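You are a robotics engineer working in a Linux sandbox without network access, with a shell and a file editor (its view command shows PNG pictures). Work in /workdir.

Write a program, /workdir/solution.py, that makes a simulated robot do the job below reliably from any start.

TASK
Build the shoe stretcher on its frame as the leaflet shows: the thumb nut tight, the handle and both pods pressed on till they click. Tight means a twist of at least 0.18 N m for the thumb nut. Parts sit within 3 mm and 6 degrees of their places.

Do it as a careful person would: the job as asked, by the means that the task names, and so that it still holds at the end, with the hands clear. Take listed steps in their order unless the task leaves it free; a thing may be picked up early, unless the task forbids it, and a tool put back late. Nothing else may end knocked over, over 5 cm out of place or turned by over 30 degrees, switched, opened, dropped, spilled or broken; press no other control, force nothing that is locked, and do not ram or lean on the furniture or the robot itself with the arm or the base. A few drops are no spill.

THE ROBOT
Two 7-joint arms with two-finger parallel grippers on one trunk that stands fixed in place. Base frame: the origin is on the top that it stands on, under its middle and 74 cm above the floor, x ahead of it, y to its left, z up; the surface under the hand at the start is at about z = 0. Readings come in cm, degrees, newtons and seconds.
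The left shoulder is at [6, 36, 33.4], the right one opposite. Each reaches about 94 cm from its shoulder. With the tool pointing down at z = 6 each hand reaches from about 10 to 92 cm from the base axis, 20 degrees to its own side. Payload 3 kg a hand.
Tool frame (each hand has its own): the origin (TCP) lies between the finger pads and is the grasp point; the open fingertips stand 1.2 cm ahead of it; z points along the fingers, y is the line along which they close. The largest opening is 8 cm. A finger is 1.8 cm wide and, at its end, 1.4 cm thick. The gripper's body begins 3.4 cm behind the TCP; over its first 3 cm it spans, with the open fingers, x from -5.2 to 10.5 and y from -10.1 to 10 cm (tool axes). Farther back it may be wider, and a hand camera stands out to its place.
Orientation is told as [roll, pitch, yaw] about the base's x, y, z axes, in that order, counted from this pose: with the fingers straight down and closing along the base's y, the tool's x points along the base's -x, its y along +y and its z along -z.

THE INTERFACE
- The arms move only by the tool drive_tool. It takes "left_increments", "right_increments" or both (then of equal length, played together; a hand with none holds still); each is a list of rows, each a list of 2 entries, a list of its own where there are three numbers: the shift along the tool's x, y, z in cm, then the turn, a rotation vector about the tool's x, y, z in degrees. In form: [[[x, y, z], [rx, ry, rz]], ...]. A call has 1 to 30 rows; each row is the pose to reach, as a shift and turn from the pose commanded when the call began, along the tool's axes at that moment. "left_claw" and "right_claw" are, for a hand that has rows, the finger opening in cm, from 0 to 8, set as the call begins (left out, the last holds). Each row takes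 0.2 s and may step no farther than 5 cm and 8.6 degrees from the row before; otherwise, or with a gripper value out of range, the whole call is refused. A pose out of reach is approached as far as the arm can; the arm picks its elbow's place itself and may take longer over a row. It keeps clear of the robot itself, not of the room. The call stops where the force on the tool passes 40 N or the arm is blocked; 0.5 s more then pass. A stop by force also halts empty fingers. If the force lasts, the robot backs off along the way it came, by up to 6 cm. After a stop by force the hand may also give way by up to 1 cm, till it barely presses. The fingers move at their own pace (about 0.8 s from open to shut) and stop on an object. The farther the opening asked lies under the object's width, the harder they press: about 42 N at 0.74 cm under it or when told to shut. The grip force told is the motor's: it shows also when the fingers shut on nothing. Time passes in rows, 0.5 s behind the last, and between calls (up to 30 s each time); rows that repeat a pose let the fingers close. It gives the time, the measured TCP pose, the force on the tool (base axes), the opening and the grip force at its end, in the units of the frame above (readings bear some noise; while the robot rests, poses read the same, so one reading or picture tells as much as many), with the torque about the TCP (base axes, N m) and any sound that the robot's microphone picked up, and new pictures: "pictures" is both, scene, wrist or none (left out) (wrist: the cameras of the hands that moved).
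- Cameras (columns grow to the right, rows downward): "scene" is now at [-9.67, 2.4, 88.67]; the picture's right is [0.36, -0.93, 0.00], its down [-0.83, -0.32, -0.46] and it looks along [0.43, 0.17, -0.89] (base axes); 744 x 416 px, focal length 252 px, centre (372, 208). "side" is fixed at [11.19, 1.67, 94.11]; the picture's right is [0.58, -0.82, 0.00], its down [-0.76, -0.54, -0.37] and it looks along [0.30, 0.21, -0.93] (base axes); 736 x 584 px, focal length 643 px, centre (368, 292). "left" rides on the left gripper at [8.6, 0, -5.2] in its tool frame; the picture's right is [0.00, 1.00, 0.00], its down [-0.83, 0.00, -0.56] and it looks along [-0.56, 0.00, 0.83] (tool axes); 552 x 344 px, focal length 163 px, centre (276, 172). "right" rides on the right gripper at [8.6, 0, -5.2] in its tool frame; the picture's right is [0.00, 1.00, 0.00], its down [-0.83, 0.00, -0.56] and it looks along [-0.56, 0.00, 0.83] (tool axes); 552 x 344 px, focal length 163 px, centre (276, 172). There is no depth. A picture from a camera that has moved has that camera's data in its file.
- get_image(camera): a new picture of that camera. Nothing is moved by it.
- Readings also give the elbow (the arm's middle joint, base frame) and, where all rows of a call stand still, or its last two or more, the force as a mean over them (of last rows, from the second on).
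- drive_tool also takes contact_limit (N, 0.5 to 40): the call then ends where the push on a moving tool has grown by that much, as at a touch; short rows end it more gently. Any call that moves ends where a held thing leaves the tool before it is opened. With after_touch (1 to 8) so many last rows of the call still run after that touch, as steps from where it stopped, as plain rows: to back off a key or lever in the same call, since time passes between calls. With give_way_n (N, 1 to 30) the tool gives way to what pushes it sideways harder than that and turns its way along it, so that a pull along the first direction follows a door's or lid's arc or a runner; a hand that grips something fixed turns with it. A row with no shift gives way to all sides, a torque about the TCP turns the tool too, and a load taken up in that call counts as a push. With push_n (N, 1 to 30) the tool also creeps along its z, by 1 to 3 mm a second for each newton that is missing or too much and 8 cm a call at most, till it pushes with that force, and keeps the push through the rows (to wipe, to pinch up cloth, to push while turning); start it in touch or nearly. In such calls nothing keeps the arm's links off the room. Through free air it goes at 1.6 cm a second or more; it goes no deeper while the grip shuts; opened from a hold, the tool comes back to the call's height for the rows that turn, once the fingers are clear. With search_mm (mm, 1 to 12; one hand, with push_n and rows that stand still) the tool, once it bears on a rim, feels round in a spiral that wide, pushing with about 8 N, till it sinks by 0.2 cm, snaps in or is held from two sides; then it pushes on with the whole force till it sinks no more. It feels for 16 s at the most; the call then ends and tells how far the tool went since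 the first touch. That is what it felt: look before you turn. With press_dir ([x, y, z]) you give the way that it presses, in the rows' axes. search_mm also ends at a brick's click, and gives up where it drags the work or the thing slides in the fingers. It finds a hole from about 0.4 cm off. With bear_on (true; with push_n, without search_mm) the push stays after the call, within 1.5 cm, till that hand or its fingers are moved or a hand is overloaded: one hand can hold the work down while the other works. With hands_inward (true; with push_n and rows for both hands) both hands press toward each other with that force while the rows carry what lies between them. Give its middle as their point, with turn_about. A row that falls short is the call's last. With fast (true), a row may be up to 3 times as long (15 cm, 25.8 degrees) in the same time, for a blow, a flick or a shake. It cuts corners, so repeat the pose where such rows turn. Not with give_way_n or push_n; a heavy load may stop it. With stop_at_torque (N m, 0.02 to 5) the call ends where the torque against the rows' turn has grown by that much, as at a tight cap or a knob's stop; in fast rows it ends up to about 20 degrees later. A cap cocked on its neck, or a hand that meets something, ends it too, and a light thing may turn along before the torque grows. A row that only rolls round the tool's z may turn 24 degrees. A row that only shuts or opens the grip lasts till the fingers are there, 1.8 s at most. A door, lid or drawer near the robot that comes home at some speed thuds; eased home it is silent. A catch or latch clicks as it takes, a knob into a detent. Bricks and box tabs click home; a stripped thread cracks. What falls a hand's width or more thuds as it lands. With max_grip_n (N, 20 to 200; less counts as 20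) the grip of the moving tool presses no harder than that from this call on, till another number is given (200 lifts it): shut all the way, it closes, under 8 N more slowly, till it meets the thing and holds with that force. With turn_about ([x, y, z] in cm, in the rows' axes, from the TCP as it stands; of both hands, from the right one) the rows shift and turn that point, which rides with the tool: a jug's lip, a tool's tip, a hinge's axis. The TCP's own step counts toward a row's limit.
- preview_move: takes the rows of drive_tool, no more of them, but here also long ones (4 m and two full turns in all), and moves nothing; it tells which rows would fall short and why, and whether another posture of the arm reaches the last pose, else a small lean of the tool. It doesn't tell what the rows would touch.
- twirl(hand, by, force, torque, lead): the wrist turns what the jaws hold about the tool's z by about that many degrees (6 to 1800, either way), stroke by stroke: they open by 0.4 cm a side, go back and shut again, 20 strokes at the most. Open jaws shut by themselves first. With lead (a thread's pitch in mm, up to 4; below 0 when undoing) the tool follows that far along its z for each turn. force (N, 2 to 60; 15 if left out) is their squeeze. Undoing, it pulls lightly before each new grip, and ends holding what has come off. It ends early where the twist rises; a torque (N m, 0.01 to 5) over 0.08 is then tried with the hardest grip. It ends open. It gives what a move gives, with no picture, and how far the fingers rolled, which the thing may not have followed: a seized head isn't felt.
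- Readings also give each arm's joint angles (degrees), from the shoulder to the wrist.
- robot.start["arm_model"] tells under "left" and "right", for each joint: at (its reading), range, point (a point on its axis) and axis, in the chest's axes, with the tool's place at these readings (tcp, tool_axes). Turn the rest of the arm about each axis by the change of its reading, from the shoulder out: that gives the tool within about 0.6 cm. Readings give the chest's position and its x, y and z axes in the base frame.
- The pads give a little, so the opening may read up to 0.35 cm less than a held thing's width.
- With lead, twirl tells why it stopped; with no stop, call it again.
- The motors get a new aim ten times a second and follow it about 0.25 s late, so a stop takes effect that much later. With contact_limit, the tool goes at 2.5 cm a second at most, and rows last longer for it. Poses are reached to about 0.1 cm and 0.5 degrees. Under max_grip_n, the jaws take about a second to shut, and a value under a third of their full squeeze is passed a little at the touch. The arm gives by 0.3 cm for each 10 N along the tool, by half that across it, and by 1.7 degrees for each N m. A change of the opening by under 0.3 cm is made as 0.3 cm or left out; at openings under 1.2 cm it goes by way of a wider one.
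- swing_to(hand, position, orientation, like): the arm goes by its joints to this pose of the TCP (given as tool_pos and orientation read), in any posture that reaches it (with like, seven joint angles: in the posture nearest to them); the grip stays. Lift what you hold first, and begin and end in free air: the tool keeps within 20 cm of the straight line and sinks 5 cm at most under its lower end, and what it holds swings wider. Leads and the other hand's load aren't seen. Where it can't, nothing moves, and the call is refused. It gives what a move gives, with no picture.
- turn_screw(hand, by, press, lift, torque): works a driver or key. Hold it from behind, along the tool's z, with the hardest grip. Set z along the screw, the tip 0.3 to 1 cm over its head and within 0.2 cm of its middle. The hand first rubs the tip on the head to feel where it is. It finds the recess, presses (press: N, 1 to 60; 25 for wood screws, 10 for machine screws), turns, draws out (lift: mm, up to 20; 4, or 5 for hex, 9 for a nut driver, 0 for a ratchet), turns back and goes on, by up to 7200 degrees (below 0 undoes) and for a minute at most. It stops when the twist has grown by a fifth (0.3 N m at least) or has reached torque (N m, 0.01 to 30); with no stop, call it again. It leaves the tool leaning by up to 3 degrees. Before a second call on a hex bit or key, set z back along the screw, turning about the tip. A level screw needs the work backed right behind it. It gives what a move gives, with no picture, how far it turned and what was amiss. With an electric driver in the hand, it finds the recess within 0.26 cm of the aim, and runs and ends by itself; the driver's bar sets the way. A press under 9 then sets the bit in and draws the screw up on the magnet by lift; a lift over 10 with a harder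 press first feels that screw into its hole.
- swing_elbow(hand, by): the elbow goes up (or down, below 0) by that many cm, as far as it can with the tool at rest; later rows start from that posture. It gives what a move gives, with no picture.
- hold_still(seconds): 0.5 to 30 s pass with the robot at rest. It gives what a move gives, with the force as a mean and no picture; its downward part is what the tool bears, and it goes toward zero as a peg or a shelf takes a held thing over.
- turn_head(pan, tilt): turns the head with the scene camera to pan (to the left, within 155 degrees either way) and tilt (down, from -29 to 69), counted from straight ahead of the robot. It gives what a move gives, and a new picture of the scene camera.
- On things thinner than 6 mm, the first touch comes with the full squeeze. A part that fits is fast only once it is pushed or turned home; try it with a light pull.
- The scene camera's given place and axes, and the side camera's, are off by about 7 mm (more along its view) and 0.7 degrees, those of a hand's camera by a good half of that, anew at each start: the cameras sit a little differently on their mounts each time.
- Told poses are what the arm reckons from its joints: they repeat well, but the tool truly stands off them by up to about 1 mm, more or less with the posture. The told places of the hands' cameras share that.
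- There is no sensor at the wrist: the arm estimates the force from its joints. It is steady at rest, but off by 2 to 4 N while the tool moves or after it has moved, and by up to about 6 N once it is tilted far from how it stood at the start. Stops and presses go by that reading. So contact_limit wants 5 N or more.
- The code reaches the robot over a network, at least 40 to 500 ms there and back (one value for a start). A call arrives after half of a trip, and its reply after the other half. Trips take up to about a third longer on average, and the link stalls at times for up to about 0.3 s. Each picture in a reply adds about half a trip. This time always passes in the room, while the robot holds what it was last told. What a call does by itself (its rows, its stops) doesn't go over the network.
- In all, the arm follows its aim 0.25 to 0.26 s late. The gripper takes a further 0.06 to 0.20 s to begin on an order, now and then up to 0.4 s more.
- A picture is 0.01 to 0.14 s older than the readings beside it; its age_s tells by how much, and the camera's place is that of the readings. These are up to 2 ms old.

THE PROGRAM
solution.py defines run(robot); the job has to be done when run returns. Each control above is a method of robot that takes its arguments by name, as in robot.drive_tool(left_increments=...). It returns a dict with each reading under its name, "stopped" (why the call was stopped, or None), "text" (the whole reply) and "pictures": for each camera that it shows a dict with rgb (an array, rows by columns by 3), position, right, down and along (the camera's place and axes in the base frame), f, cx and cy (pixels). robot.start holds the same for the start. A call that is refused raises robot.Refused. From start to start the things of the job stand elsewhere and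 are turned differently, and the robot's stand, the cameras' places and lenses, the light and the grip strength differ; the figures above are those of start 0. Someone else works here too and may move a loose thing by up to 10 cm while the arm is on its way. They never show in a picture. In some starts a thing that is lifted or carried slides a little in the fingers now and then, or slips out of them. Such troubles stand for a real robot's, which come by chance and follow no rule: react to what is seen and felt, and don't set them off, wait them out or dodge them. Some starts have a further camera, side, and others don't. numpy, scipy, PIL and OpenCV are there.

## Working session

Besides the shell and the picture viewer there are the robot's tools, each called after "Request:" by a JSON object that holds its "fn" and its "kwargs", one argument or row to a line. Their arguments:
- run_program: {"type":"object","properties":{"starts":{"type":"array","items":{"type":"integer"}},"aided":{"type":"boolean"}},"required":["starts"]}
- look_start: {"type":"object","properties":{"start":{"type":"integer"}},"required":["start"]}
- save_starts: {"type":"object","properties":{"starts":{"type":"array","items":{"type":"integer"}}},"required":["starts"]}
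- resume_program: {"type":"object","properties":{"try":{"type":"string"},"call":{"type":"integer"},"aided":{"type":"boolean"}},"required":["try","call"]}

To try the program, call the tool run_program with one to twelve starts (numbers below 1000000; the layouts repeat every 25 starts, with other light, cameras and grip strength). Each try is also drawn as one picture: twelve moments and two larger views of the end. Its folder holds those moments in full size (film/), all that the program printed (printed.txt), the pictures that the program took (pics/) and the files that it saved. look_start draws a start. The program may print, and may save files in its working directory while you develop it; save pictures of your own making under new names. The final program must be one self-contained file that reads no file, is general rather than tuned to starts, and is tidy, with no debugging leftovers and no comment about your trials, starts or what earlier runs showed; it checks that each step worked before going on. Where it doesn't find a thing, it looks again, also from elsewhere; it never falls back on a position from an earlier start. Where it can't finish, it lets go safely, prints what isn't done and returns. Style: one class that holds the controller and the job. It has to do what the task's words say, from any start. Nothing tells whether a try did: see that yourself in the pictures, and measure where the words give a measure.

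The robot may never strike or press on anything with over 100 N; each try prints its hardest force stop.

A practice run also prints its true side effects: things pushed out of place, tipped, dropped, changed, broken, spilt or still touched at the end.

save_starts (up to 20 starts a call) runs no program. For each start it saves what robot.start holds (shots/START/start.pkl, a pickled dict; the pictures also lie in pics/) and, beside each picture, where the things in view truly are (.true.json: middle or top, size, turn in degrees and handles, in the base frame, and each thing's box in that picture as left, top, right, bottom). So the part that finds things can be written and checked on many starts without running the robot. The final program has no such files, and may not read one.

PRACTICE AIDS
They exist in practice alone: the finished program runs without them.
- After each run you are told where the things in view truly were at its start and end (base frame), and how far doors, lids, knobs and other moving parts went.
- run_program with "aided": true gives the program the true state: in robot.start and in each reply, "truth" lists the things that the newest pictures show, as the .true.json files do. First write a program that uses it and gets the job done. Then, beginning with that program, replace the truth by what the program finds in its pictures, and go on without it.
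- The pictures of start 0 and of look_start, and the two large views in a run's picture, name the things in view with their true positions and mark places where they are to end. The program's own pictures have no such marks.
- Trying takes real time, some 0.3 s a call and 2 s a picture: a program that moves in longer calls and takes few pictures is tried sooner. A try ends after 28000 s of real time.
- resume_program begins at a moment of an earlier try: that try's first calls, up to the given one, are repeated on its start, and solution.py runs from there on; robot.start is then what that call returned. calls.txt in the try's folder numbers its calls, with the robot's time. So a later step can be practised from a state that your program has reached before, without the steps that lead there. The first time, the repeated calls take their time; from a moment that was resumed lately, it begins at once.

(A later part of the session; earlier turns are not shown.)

```bash
cd /workdir && cat src/d_vision.py src/g_see.py
```

```text
# ---------------------------------------------------------------- pictures

PALM_ROW = 286
NOTHING = np.zeros((0, 3, 3))

# Ranges of brightness, warmth (red against blue) and purple (both against green), as logarithms against the table top.
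PAINTS = {
    "wood": [(-2, 2), (0.07, 0.42), (-0.12, 0.08)],
    "steel": [(-0.9, 2), (-0.6, -0.17), (0, 0.25)],
    "white": [(-0.35, 2), (-0.5, -0.12), (0, 0.2)],
    "black": [(-3, -0.05), (-0.7, -0.2), (0.02, 0.28)],
    "brass": [(-2, 2), (0.2, 1.5), (-1, -0.14)],
    "blue": [(-2, 2), (-2, -0.62), (0.1, 0.6)],
    "red": [(-3, 1), (0.1, 2), (0.4, 2)],
}


def camera_pose(picture):
    T = pose(picture["position"])
    T[:3, :3] = Rotation.from_matrix(np.transpose([picture[k] for k in ("right", "down", "along")])).as_matrix()
    return T


def project(view, points):
    local = (points - view.camera[:3, 3]) @ view.camera[:3, :3]
    return view.centre + view.f * local[..., :2] / np.maximum(local[..., 2:], 1)


def sample(image, pixels, method=cv2.INTER_LINEAR):
    """Values at any array of pixels; zero outside of the picture."""
    flat = pixels.reshape(-1, 2).astype(np.float32)
    rows = np.resize(flat, (len(flat) // 256 + 1, 256, 2))
    values = cv2.remap(image, rows, None, method).reshape(-1, *image.shape[2:])
    return values[:len(flat)].reshape(pixels.shape[:-1] + image.shape[2:])


def fingers(opening):
    """The two fingers as solids in the tool frame."""
    levels = ((1.15, 0.9, 0, 1.6), (-0.6, 0.95, 0, 1.7), (-2.4, 1.1, 0.7, 2.9), (-3.4, 1.1, 0.7, 2.9))
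    return [np.array([box(-x, x, side * (opening / 2 + inner), side * (opening / 2 + outer), z, z)[0]
                      for z, x, inner, outer in levels]) for side in (-1, 1)]


def tints(image):
    red, green, blue = cv2.split(np.log(cv2.GaussianBlur(image, (0, 0), 0.8) + 12))
    light = (red + green + blue) / 3
    tint = cv2.merge([light, red - blue + 0.12 * light, red + blue - 2 * green])
    middle = tint[:215:4, 60:-60:4].reshape(-1, 3)
    low, high = np.percentile(middle[:, 1], [40, 80])
    return tint - np.median(middle[(middle[:, 1] >= low) & (middle[:, 1] <= high)], 0)


def ridges(tint):
    """For each pixel, how clearly an edge runs near it, as a vector of the doubled angle of its normal."""
    dx, dy = (cv2.Sobel(tint, -1, *order, scale=1 / 8) * np.float32([1, 1.5, 1.5]) for order in ((1, 0), (0, 1)))
    doubled = np.dstack([(dx * dx - dy * dy).sum(2), (2 * dx * dy).sum(2)])
    return cv2.GaussianBlur(doubled / (norm(doubled, axis=2, keepdims=True) + 0.04 ** 2), (0, 0), 1.3)


def paint_map(view, paint):
    """For each pixel, how well it fits a paint and whether it is free. Washed-out pixels tell nothing about the pale paints."""
    if paint not in view.paints:
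        low, high = np.float32(PAINTS[paint]).T
        inside = np.minimum(view.tint - low, high - view.tint) / np.float32([0.5, 0.1, 0.08])
        fits = np.clip(inside + 0.5, 0, 1).prod(2)
        if paint not in ("black", "blue", "red"):
            fits = np.maximum(fits, np.clip((view.image.max(2) - 238) / 25, 0, 0.5))
        view.paints[paint] = np.dstack([fits * view.free, view.free])
    return view.paints[paint]


def make_view(picture, tool, opening, mount):
    image = picture["rgb"].astype(np.float32)
    solids = [carry(tool, rings) for rings in fingers(opening)]
    view = Record(image=image, tint=tints(image), paints={}, tool=tool, camera=tool @ mount, f=picture["f"],
                  centre=np.array([picture["cx"], picture["cy"]]) - 0.5,
                  fingers=np.concatenate([faces(rings)[0] for rings in solids]))
    free = np.zeros(image.shape[:2], np.uint8)
    free[:PALM_ROW] = 1
    for rings in solids:
        cv2.fillConvexPoly(free, cv2.convexHull(project(view, rings.reshape(-1, 3)).astype(np.int32)), 0)
    view.free = cv2.erode(free, np.ones((5, 5), np.uint8)).astype(np.float32)
    view.ridges = np.dstack([ridges(view.tint) * view.free[..., None], view.free])
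    return view


def worth(view, points):
    """How much a picture tells about points: nothing where they are covered or far off."""
    distance = norm(points - view.camera[:3, 3], axis=-1)
    return sample(view.free, project(view, points)) * np.clip((58 - distance) / 40, 0, 1) ** 2


# ---------------------------------------------------------------- measuring a pose

def drawn(edges, eye):
    """Which edge samples show as an outline or a crease, from one eye or from rows of them (the thing's axes)."""
    eye = np.float32(np.insert(eye, 3, 1, axis=-1) / norm(eye - edges.point.mean(0), axis=-1, keepdims=True))
    left, right = eye @ edges.left, eye @ edges.right
    return (left * right < 0) | (np.minimum(left, right) > edges.least)


def hidden(eye, points, triangles, slack):
    """Which points lie more than slack behind a triangle."""
    corners = (triangles - eye).astype(np.float32)
    normal = np.cross(corners[:, 1] - corners[:, 0], corners[:, 2] - corners[:, 0])
    depth = (normal * corners[:, 0]).sum(1)
    corners, normal, depth = corners[depth < 0], normal[depth < 0], depth[depth < 0]
    ray = points - eye
    ray = (ray * (1 - slack / norm(ray, axis=1))[:, None]).astype(np.float32)
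    hit = ray @ normal.T < depth
    for i in range(3):
        hit &= ray @ np.cross(corners[:, i], corners[:, i - 2]).T < 0
    return hit.any(1)


def edge_near(view, pixels, normal, reach):
    """How far along the normals the likeliest edges lie, and their contrast."""
    steps = np.arange(-reach - 1, reach + 1.01, 0.5)
    beside = normal[:, ::-1] * (1, -1) * np.array([-0.8, 0, 0.8])[:, None, None]
    profile = sample(view.image, (pixels + beside)[:, :, None] + steps[:, None] * normal[:, None], cv2.INTER_CUBIC).mean(0)
    change = profile[:, 2:] - profile[:, :-2]
    slope = np.sqrt((change ** 2).mean(2) + 4 * change.var(2))
    peak = (slope[:, 1:-1] >= slope[:, :-2]) & (slope[:, 1:-1] > slope[:, 2:])
    merit = peak * np.sqrt(slope[:, 1:-1]) * np.exp(-0.5 * (steps[2:-2] / (0.8 * reach)) ** 2)
    best, rows = merit.argmax(1), np.arange(len(pixels))
    before, top, after = (slope[rows, best + k] for k in range(3))
    offset = steps[best + 2] + 0.5 * np.clip(0.5 * (before - after) / (before - 2 * top + after - 1e-9), -0.5, 0.5)
    return offset, peak.any(1) * top / (profile.mean((1, 2)) + 25)


def match(shape, T, view, covers, reach):
    """Pairs a thing's edges with those of a picture; reach is in cm at the thing."""
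    edges, eye = shape.fine, view.camera[:3, 3]
    index = np.flatnonzero(drawn(edges, carry(inv(T), eye)))
    points = carry(T, edges.point[index])
    pixels = project(view, points)
    depth = (points - eye) @ view.camera[:3, 2]
    tangent = (project(view, points + 0.05 * edges.tangent[index] @ T[:3, :3].T) - pixels) / 0.05
    length = norm(tangent, axis=1) * edges.length[index]
    keep = (pixels > 5).all(1) & (pixels < (view.image.shape[1] - 6, PALM_ROW)).all(1) & (depth > 2) & (length > 0.3)
    keep[keep] = ~hidden(eye, points[keep], carry(T, shape.triangles), np.where(edges.is_rim[index[keep]], 1.3, 0.25))
    corners = project(view, covers)
    covers = covers[(corners.max(1) > pixels.min(0, initial=999)).all(1) & (corners.min(1) < pixels.max(0, initial=0)).all(1)]
    keep[keep] = ~hidden(eye, points[keep], np.concatenate([view.fingers, covers]), 0.15)
    points, pixels, depth, normal = points[keep], pixels[keep], depth[keep], unit(tangent[keep])[:, ::-1] * (1, -1)
    span = np.round(np.clip(reach * view.f / max(norm(carry(T, shape.centre) - eye), 8), 1.5, 14))
    offset, contrast = edge_near(view, pixels, normal, span)
    slope = np.c_[view.f * normal, -(normal * (pixels - view.centre)).sum(1)] / depth[:, None]
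    return Record(points=points, pixels=pixels, slope=slope @ view.camera[:3, :3].T, offset=offset,
                  length=np.minimum(length[keep], 4) / 4, sure=np.minimum(contrast / 0.09, 1) ** 2,
                  tolerance=np.full(len(offset), span / 4))


def joined(matches):
    return Record(**{key: np.concatenate([vars(m)[key] for m in matches]) for key in vars(matches[0])})


def rates(found, frame):
    """Pixels that matched edges move for each cm and degree of a step in the given frame."""
    slope = found.slope @ frame[:3, :3]
    return np.c_[slope, np.radians(np.cross(carry(inv(frame), found.points), slope))]


def best_step(J, found, pull, spread):
    """Robust least squares with a prior that lies at pull."""
    step = np.zeros(len(spread))
    for power in (1, 1, 1, 2, 2, 2):
        weight = found.length * found.sure / (1 + ((found.offset - J @ step) / found.tolerance) ** 2) ** power
        step = np.linalg.solve((J.T * weight) @ J + np.diag(spread ** -2.0), (J.T * weight) @ found.offset + pull / spread ** 2)
    return step


def correction(things, views, spread, reaches, pivot):
    """The motion that fits things (shape, pose, covers) to the pictures. Spread: its likely size in the axes of the pivot."""
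    total = np.eye(4)
    for reach in reaches:
        motion = pivot @ total @ inv(pivot)
        found = joined([match(shape, motion @ T, view, covers, reach) for (shape, T, covers), view in product(things, views)])
        total = nudge(best_step(rates(found, pivot), found, -step_of(total), np.array(spread, float))) @ total
    return pivot @ total @ inv(pivot)


def refine(shape, T, views, covers, spread, reaches, pivot=None):
    pivot = pose(carry(T, shape.centre)) if pivot is None else pivot
    return correction([(shape, T, covers)], views, spread, reaches, pivot) @ T


def support(shape, T, views, covers):
    """The share of a thing's edges that the pictures bear out."""
    found = joined([match(shape, T, view, covers, 0.3) for view in views])
    return (found.length * found.sure * np.exp(-found.offset ** 2 / 2)).sum() / (found.length.sum() + 1)


def adjust(frame, views, mount, told, reaches):
    """Fits the frame's pose and the camera's mount together; also tells how well they fit."""
    level = at_height(pose(frame[:3, 3], yaw=heading(frame)), 0)
    for reach in (*reaches, None):
        for view in views:
            view.camera = view.tool @ mount
        if reach is None:
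            return support(SHAPES["frame"], frame, views, NOTHING), frame, mount
        matches = [match(SHAPES["frame"], frame, view, NOTHING, reach) for view in views]
        found = joined(matches)
        J = np.c_[rates(found, frame), -np.concatenate([rates(m, view.camera) for m, view in zip(matches, views)])]
        step = best_step(J, found, np.r_[step_of(inv(frame) @ level), step_of(inv(mount) @ told)],
                         np.array([3, 3, 0.02, 0.1, 0.1, 10, 0.4, 0.4, 0.6, 0.4, 0.4, 0.4]))
        frame, mount = frame @ nudge(step[:6]), mount @ nudge(step[6:])


def calibrate(frame, views, told):
    """The fit, the frame's pose and the camera's true mount, from pictures of the frame from several sides."""
    near = sorted(views, key=lambda view: norm(view.tool[:3, 3] - frame[:3, 3]))[:3]
    fits = [adjust(frame @ pose((u, v, 0)), near, told, told, (0.8, 0.6, 0.4, 0.3, 0.2))
            for u, v in product((-0.55, 0, 0.55), repeat=2)]
    _, frame, mount = max(fits, key=lambda fit: fit[0])
    return adjust(frame, views, mount, told, (0.4, 0.3, 0.2, 0.2, 0.15, 0.15))


# ---------------------------------------------------------------- finding a thing

def likeness(shape, poses, views):
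    """How well the three best pictures of each of many poses show a thing there: shares for its edges and its paint."""
    edges = shape.coarse
    weights = np.array([worth(view, poses[:, :3, :3] @ shape.centre + poses[:, :3, 3]) for view in views])
    weights *= weights >= np.sort(weights, 0)[-3:][0]
    sums = np.zeros((2 + 2 * len(shape.coats), len(poses)))
    for view, weight in zip(views, weights):
        rows = np.flatnonzero(weight)
        seen = (inv(view.camera) @ poses[rows])[:, :3].astype(np.float32)
        eye = -np.einsum("nji,nj->ni", seen[..., :3], seen[..., 3])

        def pixels(points, shown):
            points = np.c_[points, np.ones(len(points))].astype(np.float32)
            x, y, z = ((seen[:, axis] @ points.T).ravel()[shown] for axis in range(3))
            return np.stack([x, y], 1) * (view.f / np.maximum(z, 1))[:, None] + np.float32(view.centre)

        def add(slot, shown, count, values):
            sums[slot, rows] += weight[rows] * np.bincount(shown // count, values, len(rows))

        shown, count = np.flatnonzero(drawn(edges, eye)), len(edges.point)
        at = pixels(edges.point, shown)
        x, y = (pixels(edges.point + edges.tangent * edges.length[:, None] / 10, shown) - at).T
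        length = np.hypot(x, y) + 1e-6
        across, diagonal, free = sample(view.ridges, at).T
        add(0, shown, count, ((y * y - x * x) * across - 2 * x * y * diagonal) / length)
        add(1, shown, count, length * free)
        for k, (paint, (points, normals)) in enumerate(shape.coats.items(), 1):
            shown = np.flatnonzero(unit(eye - shape.centre) @ normals.T > 0.3)
            for slot, values in enumerate(sample(paint_map(view, paint), pixels(points, shown)).T):
                add(2 * k + slot, shown, len(points), values)
    shares = sums[::2] / (sums[1::2] + 0.1 * sums[1::2].max(1, keepdims=True) + 1e-6)
    return shares[0], shares[1:].mean(0)


def turned_about(poses, point, turns, shifts):
    """Rows of poses, each turned about a point of the thing and shifted, both in the base frame's axes."""
    moved = poses.copy()
    moved[:, :3, :3] = Rotation.from_rotvec(turns, degrees=True).as_matrix() @ poses[:, :3, :3]
    moved[:, :3, 3] += (poses[:, :3, :3] - moved[:, :3, :3]) @ point + shifts
    return moved


def leaders(poses, merit, count, cell):
    """The best poses, no two of them alike."""
    order = np.argsort(-merit)
    keys = np.round(np.c_[poses[:, :3, 3] / cell, 1.5 * poses[:, :3, 0]][order])
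    return order[np.sort(np.unique(keys, axis=0, return_index=True)[1])[:count]]


def guesses(shape, stances, views, area, loose, rng):
    """Likely poses of a thing that stands in an area (two corners) as in one of the stances, give or take loose."""
    paint, (points, _) = list(shape.coats.items())[-1]
    core, around = points.mean(0), (int(6 * np.ptp(points, axis=0).max()) | 1,) * 2
    spots = np.mgrid[area[0][0]:area[1][0]:0.4, area[0][1]:area[1][1]:0.4].transpose(1, 2, 0)
    heights = np.round(stances[:, 2, :3] @ core + stances[:, 2, 3], 0 if len(stances) > 9 else 1)
    poses = []
    for height in np.unique(heights):
        places = np.insert(spots, 2, height, axis=2)
        weights = [worth(view, places) for view in views]
        heat = sum(w * sample(paint_map(view, paint), project(view, places))[..., 0] for w, view in zip(weights, views))
        heat /= sum(weights) + 0.05
        heat = np.maximum(heat - cv2.blur(heat, around), 0.02).ravel() ** 3
        count = int(3000 * np.mean(heights == height) * (1 + loose)) + 1
        chosen = rng.choice(stances[heights == height], count)
        shifts = rng.choice(places.reshape(-1, 3), count, p=heat / heat.sum()) - chosen[:, :3, :3] @ core - chosen[:, :3, 3]
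        poses.append(turned_about(chosen, core, np.outer(rng.uniform(-180, 180, count), (0, 0, 1)), shifts * (1, 1, 0)))
    poses = np.concatenate(poses)
    for scale in (1, 0.7, 0.5, 0.35, 0.25):
        best = leaders(poses, sum(likeness(shape, poses, views)), int(90 * scale ** 2 * (1 + loose)), 1.5)
        kept = np.repeat(poses[best], int(12 / scale), 0)
        noise = scale * rng.normal(size=(len(kept), 6)) * rng.uniform(0, 1.3, (len(kept), 1))
        turns = noise[:, 3:] * (loose, loose, 1) * np.minimum(90 / shape.radius, 40)
        poses = turned_about(kept, core, turns, noise[:, :3] * (1, 1, loose) * (0.4 + 0.06 * shape.radius))
    return poses[leaders(poses, sum(likeness(shape, poses, views)), 4, 1.5)]

# ---------------------------------------------------------------- telling where the parts are

FOUND = 1.7


def covers_of(world, name, point):
    """The triangles of the other things near a point."""
    return np.concatenate([NOTHING] + [carry(T, SHAPES[other].triangles) for other, T in world.items() if other != name
                                       and norm(carry(T, SHAPES[other].centre) - point) < SHAPES[other].radius + 14])


def best_views(views, point, count=4):
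    ranked = sorted(views, key=lambda view: -worth(view, point))[:count]
    return [view for view in ranked if worth(view, point) > 0] or ranked[:1]


def merit(shape, T, views, covers):
    """How well the pictures show a thing at a pose: over FOUND where it is there, 3 at the very most."""
    return support(shape, T, views, covers) + np.sum(likeness(shape, T[None], views))


def levelled(T, before, after):
    """T turned by the least angle that takes one direction of the base frame to another."""
    axis = np.cross(before, after)
    turned = nudge(np.r_[0, 0, 0, unit(axis) * np.degrees(np.arctan2(norm(axis), before @ after))]) @ T
    turned[:3, 3] = T[:3, 3]
    return turned


def stance_near(name, T):
    """The way of standing or lying that is like T, or None."""
    for stance, turned in product(PARTS[name].stances, T @ PARTS[name].alike):
        up = turned[:3, :3] @ stance[2, :3]
        if up[2] > np.cos(np.radians(11)) and abs(turned[2, 3] - stance[2, 3]) < 0.4:
            return at_height(levelled(turned, up, np.array([0, 0, 1.0])), stance[2, 3])
    return None


def sighting(name, candidates, views, world):
    """The best fit from candidate poses, and its merit. The winner is also tried turned round, as it may look alike."""
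    shape = SHAPES[name]

    def fitted(T):
        centre = carry(T, shape.centre)
        near, covers = best_views(views, centre), covers_of(world, name, centre)
        standing = stance_near(name, T) if name in PARTS else T
        spread = (1, 1, 0.5, 15, 15, 20) if standing is None else (1, 1, 0.03, 0.5, 0.5, 20)
        T = refine(shape, T if standing is None else standing, near, covers, spread, (0.5, 0.3, 0.2, 0.15))
        return merit(shape, T, near, covers), T

    best = max(map(fitted, candidates), key=lambda fit: fit[0])
    centre = carry(best[1], shape.centre)
    turns = [pose(centre, yaw=yaw) @ pose(-centre) @ best[1] for yaw in LOOKALIKE_TURNS.get(name, ())]
    return max([best, *map(fitted, turns)], key=lambda fit: fit[0])


LOOKALIKE_TURNS = {"frame": (180,), "heel": (90, 180, 270), "yoke": (60, 120, 180, 240, 300), "handle": (180,),
                   "white pod": range(60, 360, 60), "blue pod": range(60, 360, 60)}


def nearest_seat(name, T, frame):
    """The seat of a part; a round part keeps the spin that it has at T."""
    seats = frame @ PARTS[name].seat @ PARTS[name].alike
    seat = min(seats, key=lambda seat: apart(seat, T)[1])
    return seat if len(seats) == 1 else shifted(levelled(T, T[:3, 0], seat[:3, 0]), seat[:3, 3] - T[:3, 3])


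def lag(name, T, seat, way):
    """How far the hindmost point of a part at T still is from its seat."""
    hull = SHAPES[name].hull
    return ((carry(seat, hull) - carry(T, hull)) @ way).max()


def assembly_seen(world, mounted, view):
    """The pose of the frame in one picture, told by the frame and all that is mounted on it."""
    things = [(SHAPES[name], world[name], covers_of(world, name, carry(world[name], SHAPES[name].centre)))
              for name in ("frame", *mounted)]
    return correction(things, [view], (0.1, 0.1, 0.1, 0.2, 0.2, 0.2), (0.25, 0.15, 0.15), view.tool) @ world["frame"]


def held_seen(name, T, world, view):
    """The pose of a held part that may have slid or tipped since it was at T, and its support."""
    shape, covers = SHAPES[name], covers_of(world, name, T[:3, 3])
    starts = [view.tool @ pose((0, 0, slide), pitch=tip) @ inv(view.tool) @ T for slide, tip in ((0, 0), (0.4, 0), (0, -7), (0, 7))]
    fits = [refine(shape, start, [view], covers, (0.3, 0.1, 0.3, 2, 5, 2), (0.5, 0.3, 0.2, 0.15, 0.15), view.tool) for start in starts]
    scores = [support(shape, fit, [view], covers) - 0.02 * bool(k) for k, fit in enumerate(fits)]
    return fits[np.argmax(scores)], max(scores)
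```

```bash
cd /workdir && cat src/f_plan.py
```

```text
# ---------------------------------------------------------------- keeping clear

CELL = 0.25
SPOTS = np.mgrid[-15:95:CELL, -70:115:CELL].transpose(1, 2, 0)
MAST = (1.6, 0.8)
SHOULDERS = ((6, 36), (6, -36))
HOME = {"left": (15, -20, 0, 135, 0, 65, -45), "right": (-15, -20, 0, 135, 0, 65, -45)}

HAND = np.concatenate([skin(faces(rings)[0], 0.9)[0] for rings in (
    box(-2.2, 2.2, -10.2, 10.2, -4.4, -3.4), box(-3.2, 3.2, -10.2, 10.2, -10, -4.4), box(-5.2, -3.2, -1.6, 1.6, -9, -4.4),
    box(3.2, 7.2, -1.6, 1.6, -9, -5), box(7.2, 10.5, -1.6, 1.6, -8, -4.2), lathe([(4.6, -20), (4.6, -10)]))]
    + [np.linspace((x, -y, z), (x, y, z), 17) for x, y, z in
       ((-2.2, 10.2, -3.4), (2.2, 10.2, -3.4), (-3.2, 10.2, -4.4), (3.2, 10.2, -4.4), (-5.2, 1.6, -4.4), (10.5, 1.6, -4.2))])
FINGERS = np.concatenate([np.r_[skin(faces(rings)[0], 0.35)[0], rings[0]] for rings in fingers(0)])
FINGER_SIDES = np.outer(np.repeat([-0.5, 0.5], len(FINGERS) // 2), (0, 1, 0))


def cells(points):
    index = np.clip(np.round((points[..., :2] - SPOTS[0, 0]) / CELL).astype(int), 0, np.subtract(SPOTS.shape[:2], 1))
    return index[..., 0], index[..., 1]


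def terrain(world):
    """A map of heights: the things, the leaflet behind the frame, the work places on both sides and the robot."""
    along, across = carry(inv(world["frame"]), np.insert(SPOTS, 2, 0, axis=2))[..., :2].transpose(2, 0, 1)
    leaflets = (np.abs(along + 2.2) < 21.5) | (along > 31) | (along < -44)
    heights = np.clip(1.4 * (across - 18.3), 0, 27) * leaflets
    heights = np.maximum(heights, np.select([along < -56, along < -45, along > 29.5], [7, 1.5, 2.4], 0)).astype(np.float32)
    heights[norm(SPOTS - MAST, axis=2) < 5] = 100
    for name, T in world.items():
        points = carry(T, SHAPES[name].cloud)
        np.maximum.at(heights, cells(points), np.float32(points[:, 2]))
    ground = Record(heights=heights, grown={}, for_arm=cv2.dilate(heights, disc(6)))
    for shoulder in SHOULDERS:
        heights[norm(SPOTS - shoulder, axis=2) < 7.5] = 42
    return ground


def disc(radius):
    reach = int(radius / CELL)
    return np.uint8(np.hypot(*np.mgrid[-reach:reach + 1, -reach:reach + 1]) <= reach + 0.3)


def headroom(ground, tools, points, aside):
    """For each tool pose, how high points that ride with it stay over all that lies within aside of them."""
    if aside not in ground.grown:
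        ground.grown[aside] = cv2.dilate(ground.heights, disc(aside))
    points = carry(tools, points)
    return (points[..., 2] - ground.grown[aside][cells(points)]).min(1)


def cramp(arm, ground, tools, grip, opening, allowance=0):
    """A cost for how tightly the hand fits at each tool pose; infinite where it doesn't."""
    cost = np.full(len(tools), np.inf)
    wrist = norm(tools[:, :2, 3] - 25 * tools[:, :2, 2] - arm.base, axis=1)
    rows = np.flatnonzero((tools[:, 2, 2] < -0.15) & (np.abs(tools[:, 2, 1]) < 0.52) & (wrist > 24) & (wrist < 79))
    tips = np.concatenate([FINGERS + width * FINGER_SIDES for width in (grip.width, opening)])
    for price, finger_gap, hand_gap in ((6, 0, 0.25), (3, 0.25, 0.5), (1, 0.25, 1), (0, 0.5, 1.5)):
        rows = rows[headroom(ground, tools[rows], HAND, hand_gap) > 0.15 + hand_gap / 2]
        rows = rows[headroom(ground, tools[rows], tips, finger_gap * (not allowance)) > 0.04 - allowance]
        cost[rows] = price + 8 * np.abs(tools[rows, 2, 1]) + np.maximum(0, np.abs(wrist[rows] - 52) - 22) / 2
    return cost


def leeway(arm, ground, joints):
    """For rows of joint angles, about how many cm the arm is from its limits, from itself and from the room."""
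    column, limb = arm_balls(arm, joints)
    own = norm(column[:, :, None] - limb[:, None], axis=3) - COLUMN_RADII[:, None] - LIMB_RADII
    room = limb[:, :8, 2] - LIMB_RADII[:8] - ground.for_arm[cells(limb[:, :8])]
    limits = np.minimum(joints - arm.low, arm.high - joints) / 4 - 0.4
    return np.minimum.reduce([own.min((1, 2)), room.min(1), limits.min(1)])


def follow(arm, ground, joints, path):
    """For each posture, the least leeway while the tool follows a path (below zero where it can't) and the last angles."""
    least, joints = np.full(len(joints), 3.0), joints.copy()
    for tool in path:
        rows = np.flatnonzero(least > -1)
        if not len(rows):
            break
        joints[rows], there = inverse(arm, tool, joints[rows], 4)
        least[rows] = np.where(there, np.minimum(least[rows], leeway(arm, ground, joints[rows])), -9)
    return least, joints


def ways(ground, A, B, opening, load=np.zeros((0, 3))):
    """Paths from over A to over B that stay as low as the hand and its load allow, the plainest first."""
    yaw = (heading(B @ pose(yaw=90)) - heading(A @ pose(yaw=90)) + 180) % 360 - 180
    tilt = step_of(inv(A) @ pose(yaw=-yaw) @ B)[3:]
    shift = B[:3, 3] - A[:3, 3]
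    points = np.r_[HAND, FINGERS + opening * FINGER_SIDES, load]
    for turn_at, turn in product((None, 0.5, 1, 0), [yaw] + [yaw - np.copysign(360, yaw)] * int(abs(yaw) > 30)):
        corners = np.array([(0, 0), (1, 1)] if turn_at is None else [(0, 0), (turn_at, 0), (turn_at, 1), (1, 1)], float)
        steps = (np.diff(corners, axis=0) * (norm(shift) / 3, (abs(turn) + norm(tilt)) / 8)).max(1)
        marks = np.r_[0, np.cumsum(steps + 1e-6)]
        at = np.linspace(0, marks[-1], 2 * int(np.ceil(marks[-1])) + 1)
        moved, turned = (np.interp(at, marks, share)[:, None] for share in corners.T)
        path = np.tile(A, (len(at), 1, 1))
        path[:, :3, :3] = (Rotation.from_euler("z", turned * turn, degrees=True).as_matrix() @ A[:3, :3]
                           @ Rotation.from_rotvec(turned * tilt, degrees=True).as_matrix())
        path[:, :3, 3] += moved * shift
        needed = path[:, 2, 3] + np.maximum(0, 0.9 - headroom(ground, path, points, 1.25))
        gaps = np.abs(np.subtract.outer(np.arange(len(at)), np.arange(len(at))))
        path[:, 2, 3] = (needed - 1.2 * np.maximum(gaps - 2, 0)).max(1)
        if path[:, 2, 3].max() < max(A[2, 3], B[2, 3], 25) + 1:
            yield list(path[::2])


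def through(*poses):
    """Rows along straight lines through poses, the first left out."""
    return [row for A, B in zip(poses, poses[1:]) for row in line(A, B, 4.5, 8.4)]


def backed(tool, distance=4.5):
    return tool @ pose((0, 0, -distance))


def way_out(arm, ground, tool):
    """Rows from a tool pose up into free air, away from the shoulder where that is near."""
    outward = np.r_[tool[:2, 3] - arm.base, 0]
    top = shifted(at_height(tool, max(tool[2, 3], 25)), unit(outward) * max(0, 38 - norm(outward)))
    return through(tool, *next(ways(ground, tool, top, 8), []), top)


def arrivals(arm, ground, goal, ahead, hint):
    """Postures in free air that suit going down to a goal and on from there, and how much leeway each of them leaves."""
    joints = np.r_[postures(arm, goal), hint]
    coming, tops = follow(arm, ground, joints, [goal, *way_out(arm, ground, goal)])
    least = np.minimum(coming, follow(arm, ground, joints, ahead)[0]).clip(max=1.5)
    return tops[least > 0], least[least > 0]


def swings(arm, ground, joints, ends, leeways):
    """Rows of postures that lead through free air to one of the ends, in short steps; the best first."""
    def clear(before, after):
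        sweep = np.linspace(before, after, 16)
        return headroom(ground, forward(arm, sweep)[0], HAND, 1.25).min() > 5 and leeway(arm, ground, sweep).min() > -0.5

    for via, end in product(([], [HOME[arm.hand]]), ends[np.argsort(norm(ends - joints, axis=1) / 300 - leeways)]):
        stops = np.array([joints, *via, end])
        if all(map(clear, stops, stops[1:])):
            yield np.concatenate([np.linspace(before, after, 2 + int(np.abs(after - before)[:6].max() / 45))[1:]
                                  for before, after in zip(stops, stops[1:])])


# ---------------------------------------------------------------- choosing a move

STAGING_COST = 4


def choices(arm, name, world, ends, mounting):
    """Pairs of tool poses that take a part and put it down in one of the poses ends, the best first."""
    item = PARTS[name]
    ground = terrain({other: T for other, T in world.items() if other != name})
    found = []
    for grip in item.grips:
        if grip.firm or not mounting:
            takes, puts = world[name] @ item.alike @ grip.tool, ends @ grip.tool
            take_costs = cramp(arm, ground, takes, grip, grip.opening)
            if np.isfinite(take_costs).any():
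                put_costs = cramp(arm, ground, puts, grip, grip.width + 0.8, grip.proud * mounting)
                turns = np.degrees(np.arccos(np.clip((np.einsum("aij,bij->ab", takes[:, :3, :3], puts[:, :3, :3]) - 1) / 2, -1, 1)))
                costs = grip.cost + 2 * arm.mishaps[id(grip)] + take_costs[:, None] + put_costs + turns / 90
                found += [Record(cost=costs[i, j], arm=arm, grip=grip, take=takes[i], put=puts[j], end=ends[j], mounting=mounting)
                          for i, j in np.argwhere(np.isfinite(costs))]
    return ground, sorted(found, key=lambda move: move.cost)


def first_move(arm, name, world, ends, run_in, mounting):
    """The best move that the arm can make in one go, with its path; run_in leads to the end pose."""
    ground, moves = choices(arm, name, world, ends, mounting)
    known, best, tried = {}, None, 0

    def usable(tool):
        key = tool.round(2).tobytes()
        if key not in known:
            joints = postures(arm, tool)
            least = follow(arm, ground, joints, [tool, backed(tool), *way_out(arm, ground, backed(tool))])[0]
            known[key] = joints[least > 0.2], least[least > 0.2]
        return known[key]

    for move in moves:
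        if len(known) > 70 or tried > 14 or (best and move.cost > best.cost - 0.5):
            break
        if len(usable(move.take)[0]) and len(usable(move.put)[0]):
            tried += 1
            before, after = shifted(move.put, -run_in), backed(move.put)
            for way in ways(ground, move.take, before, move.grip.width, carry(inv(move.grip.tool), SHAPES[name].hull)):
                move.path = through(move.take, *way, before, move.put, after) + way_out(arm, ground, after)
                joints, least = usable(move.take)
                least = np.minimum(least, follow(arm, ground, joints, move.path)[0])
                if least.max() > 0.2:
                    move.cost += 2 * max(0, 1.2 - least.max())
                    move.postures = joints[least > 0.2]
                    best = move if not best or move.cost < best.cost else best
                    break
    return best


def seat_of(name, world):
    return world["frame"] @ PARTS[name].seat


def cheapest(moves, good_enough):
    """The best of some moves, or the first that is good enough; they are worked out only as far as needed."""
    best = None
    for move in filter(None, moves):
        best = move if not best or move.cost < best.cost else best
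        if best.cost < good_enough:
            break
    return best


def mounting_move(arms, name, world):
    item = PARTS[name]
    ends = raised(seat_of(name, world), item.drop) @ item.alike
    run_in = world["frame"][:3, :3] @ item.way * (item.gate + GATE_GAP + RUN_UP - item.drop)
    return cheapest((first_move(arm, name, world, ends, run_in, True) for arm in arms), 2.5)


def roomy_spots(arm, name, world):
    """Places on the table to put a part down, the roomiest near by first."""
    heights = terrain({other: T for other, T in world.items() if other != name}).heights
    heights[np.abs(SPOTS[..., 1] - world["frame"][1, 3]) > 34] += 1
    low, high = (cv2.distanceTransform(np.uint8(heights < top), cv2.DIST_L2, 5) * CELL for top in (0.1, 4.5))
    merit = (np.minimum(low - SHAPES[name].radius, 5) + np.minimum(high, 14) / 2 - norm(SPOTS - world[name][:2, 3], axis=2) / 12
             - np.maximum(np.abs(norm(SPOTS - arm.base, axis=2) - 50) - 18, 0) / 2 - np.maximum(18 - SPOTS[..., 0], 0))
    for _ in range(3):
        spot = SPOTS.reshape(-1, 2)[merit.argmax()]
        yield np.r_[spot, 0]
        merit[norm(SPOTS - spot, axis=2) < 12] = -99


def staging_move(arm, arms, name, world, later):
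    """A move to a roomy place from which the part can be mounted in the later world; its cost counts both."""
    stance = shifted(PARTS[name].stances[-1], -SHAPES[name].centre * (1, 1, 0))
    for spot in roomy_spots(arm, name, world):
        ends = np.array([pose(spot, yaw=yaw) @ stance for yaw in range(0, 360, 20)])
        while len(ends) and (move := first_move(arm, name, world, ends, np.array([0, 0, -2.0]), False)):
            if then := mounting_move(arms, name, {**later, name: move.end}):
                move.cost += then.cost + STAGING_COST
                return move
            ends = ends[[apart(end, move.end)[1] > 50 for end in ends]]
    return None


def next_move(arms, name, world):
    """Mounts a part, or first puts it somewhere better."""
    def moves():
        yield mounting_move(arms, name, world)
        yield from (staging_move(arm, arms, name, world, world) for arm in arms)

    return cheapest(moves(), STAGING_COST + 3)


def early_move(arms, name, world):
    """A move that gets a part out of a place that the parts before it would wall in, if it lies in one."""
    later = {**world, **{other: seat_of(other, world) for other in ORDER[:ORDER.index(name)]}}
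    late = next_move(arms, name, later)
    if late and late.cost < 2.5 * STAGING_COST:
        return None
    early = cheapest((staging_move(arm, arms, name, world, later) for arm in arms), 2.5 * STAGING_COST)
    return early if early and (not late or early.cost < late.cost - 2) else None
```

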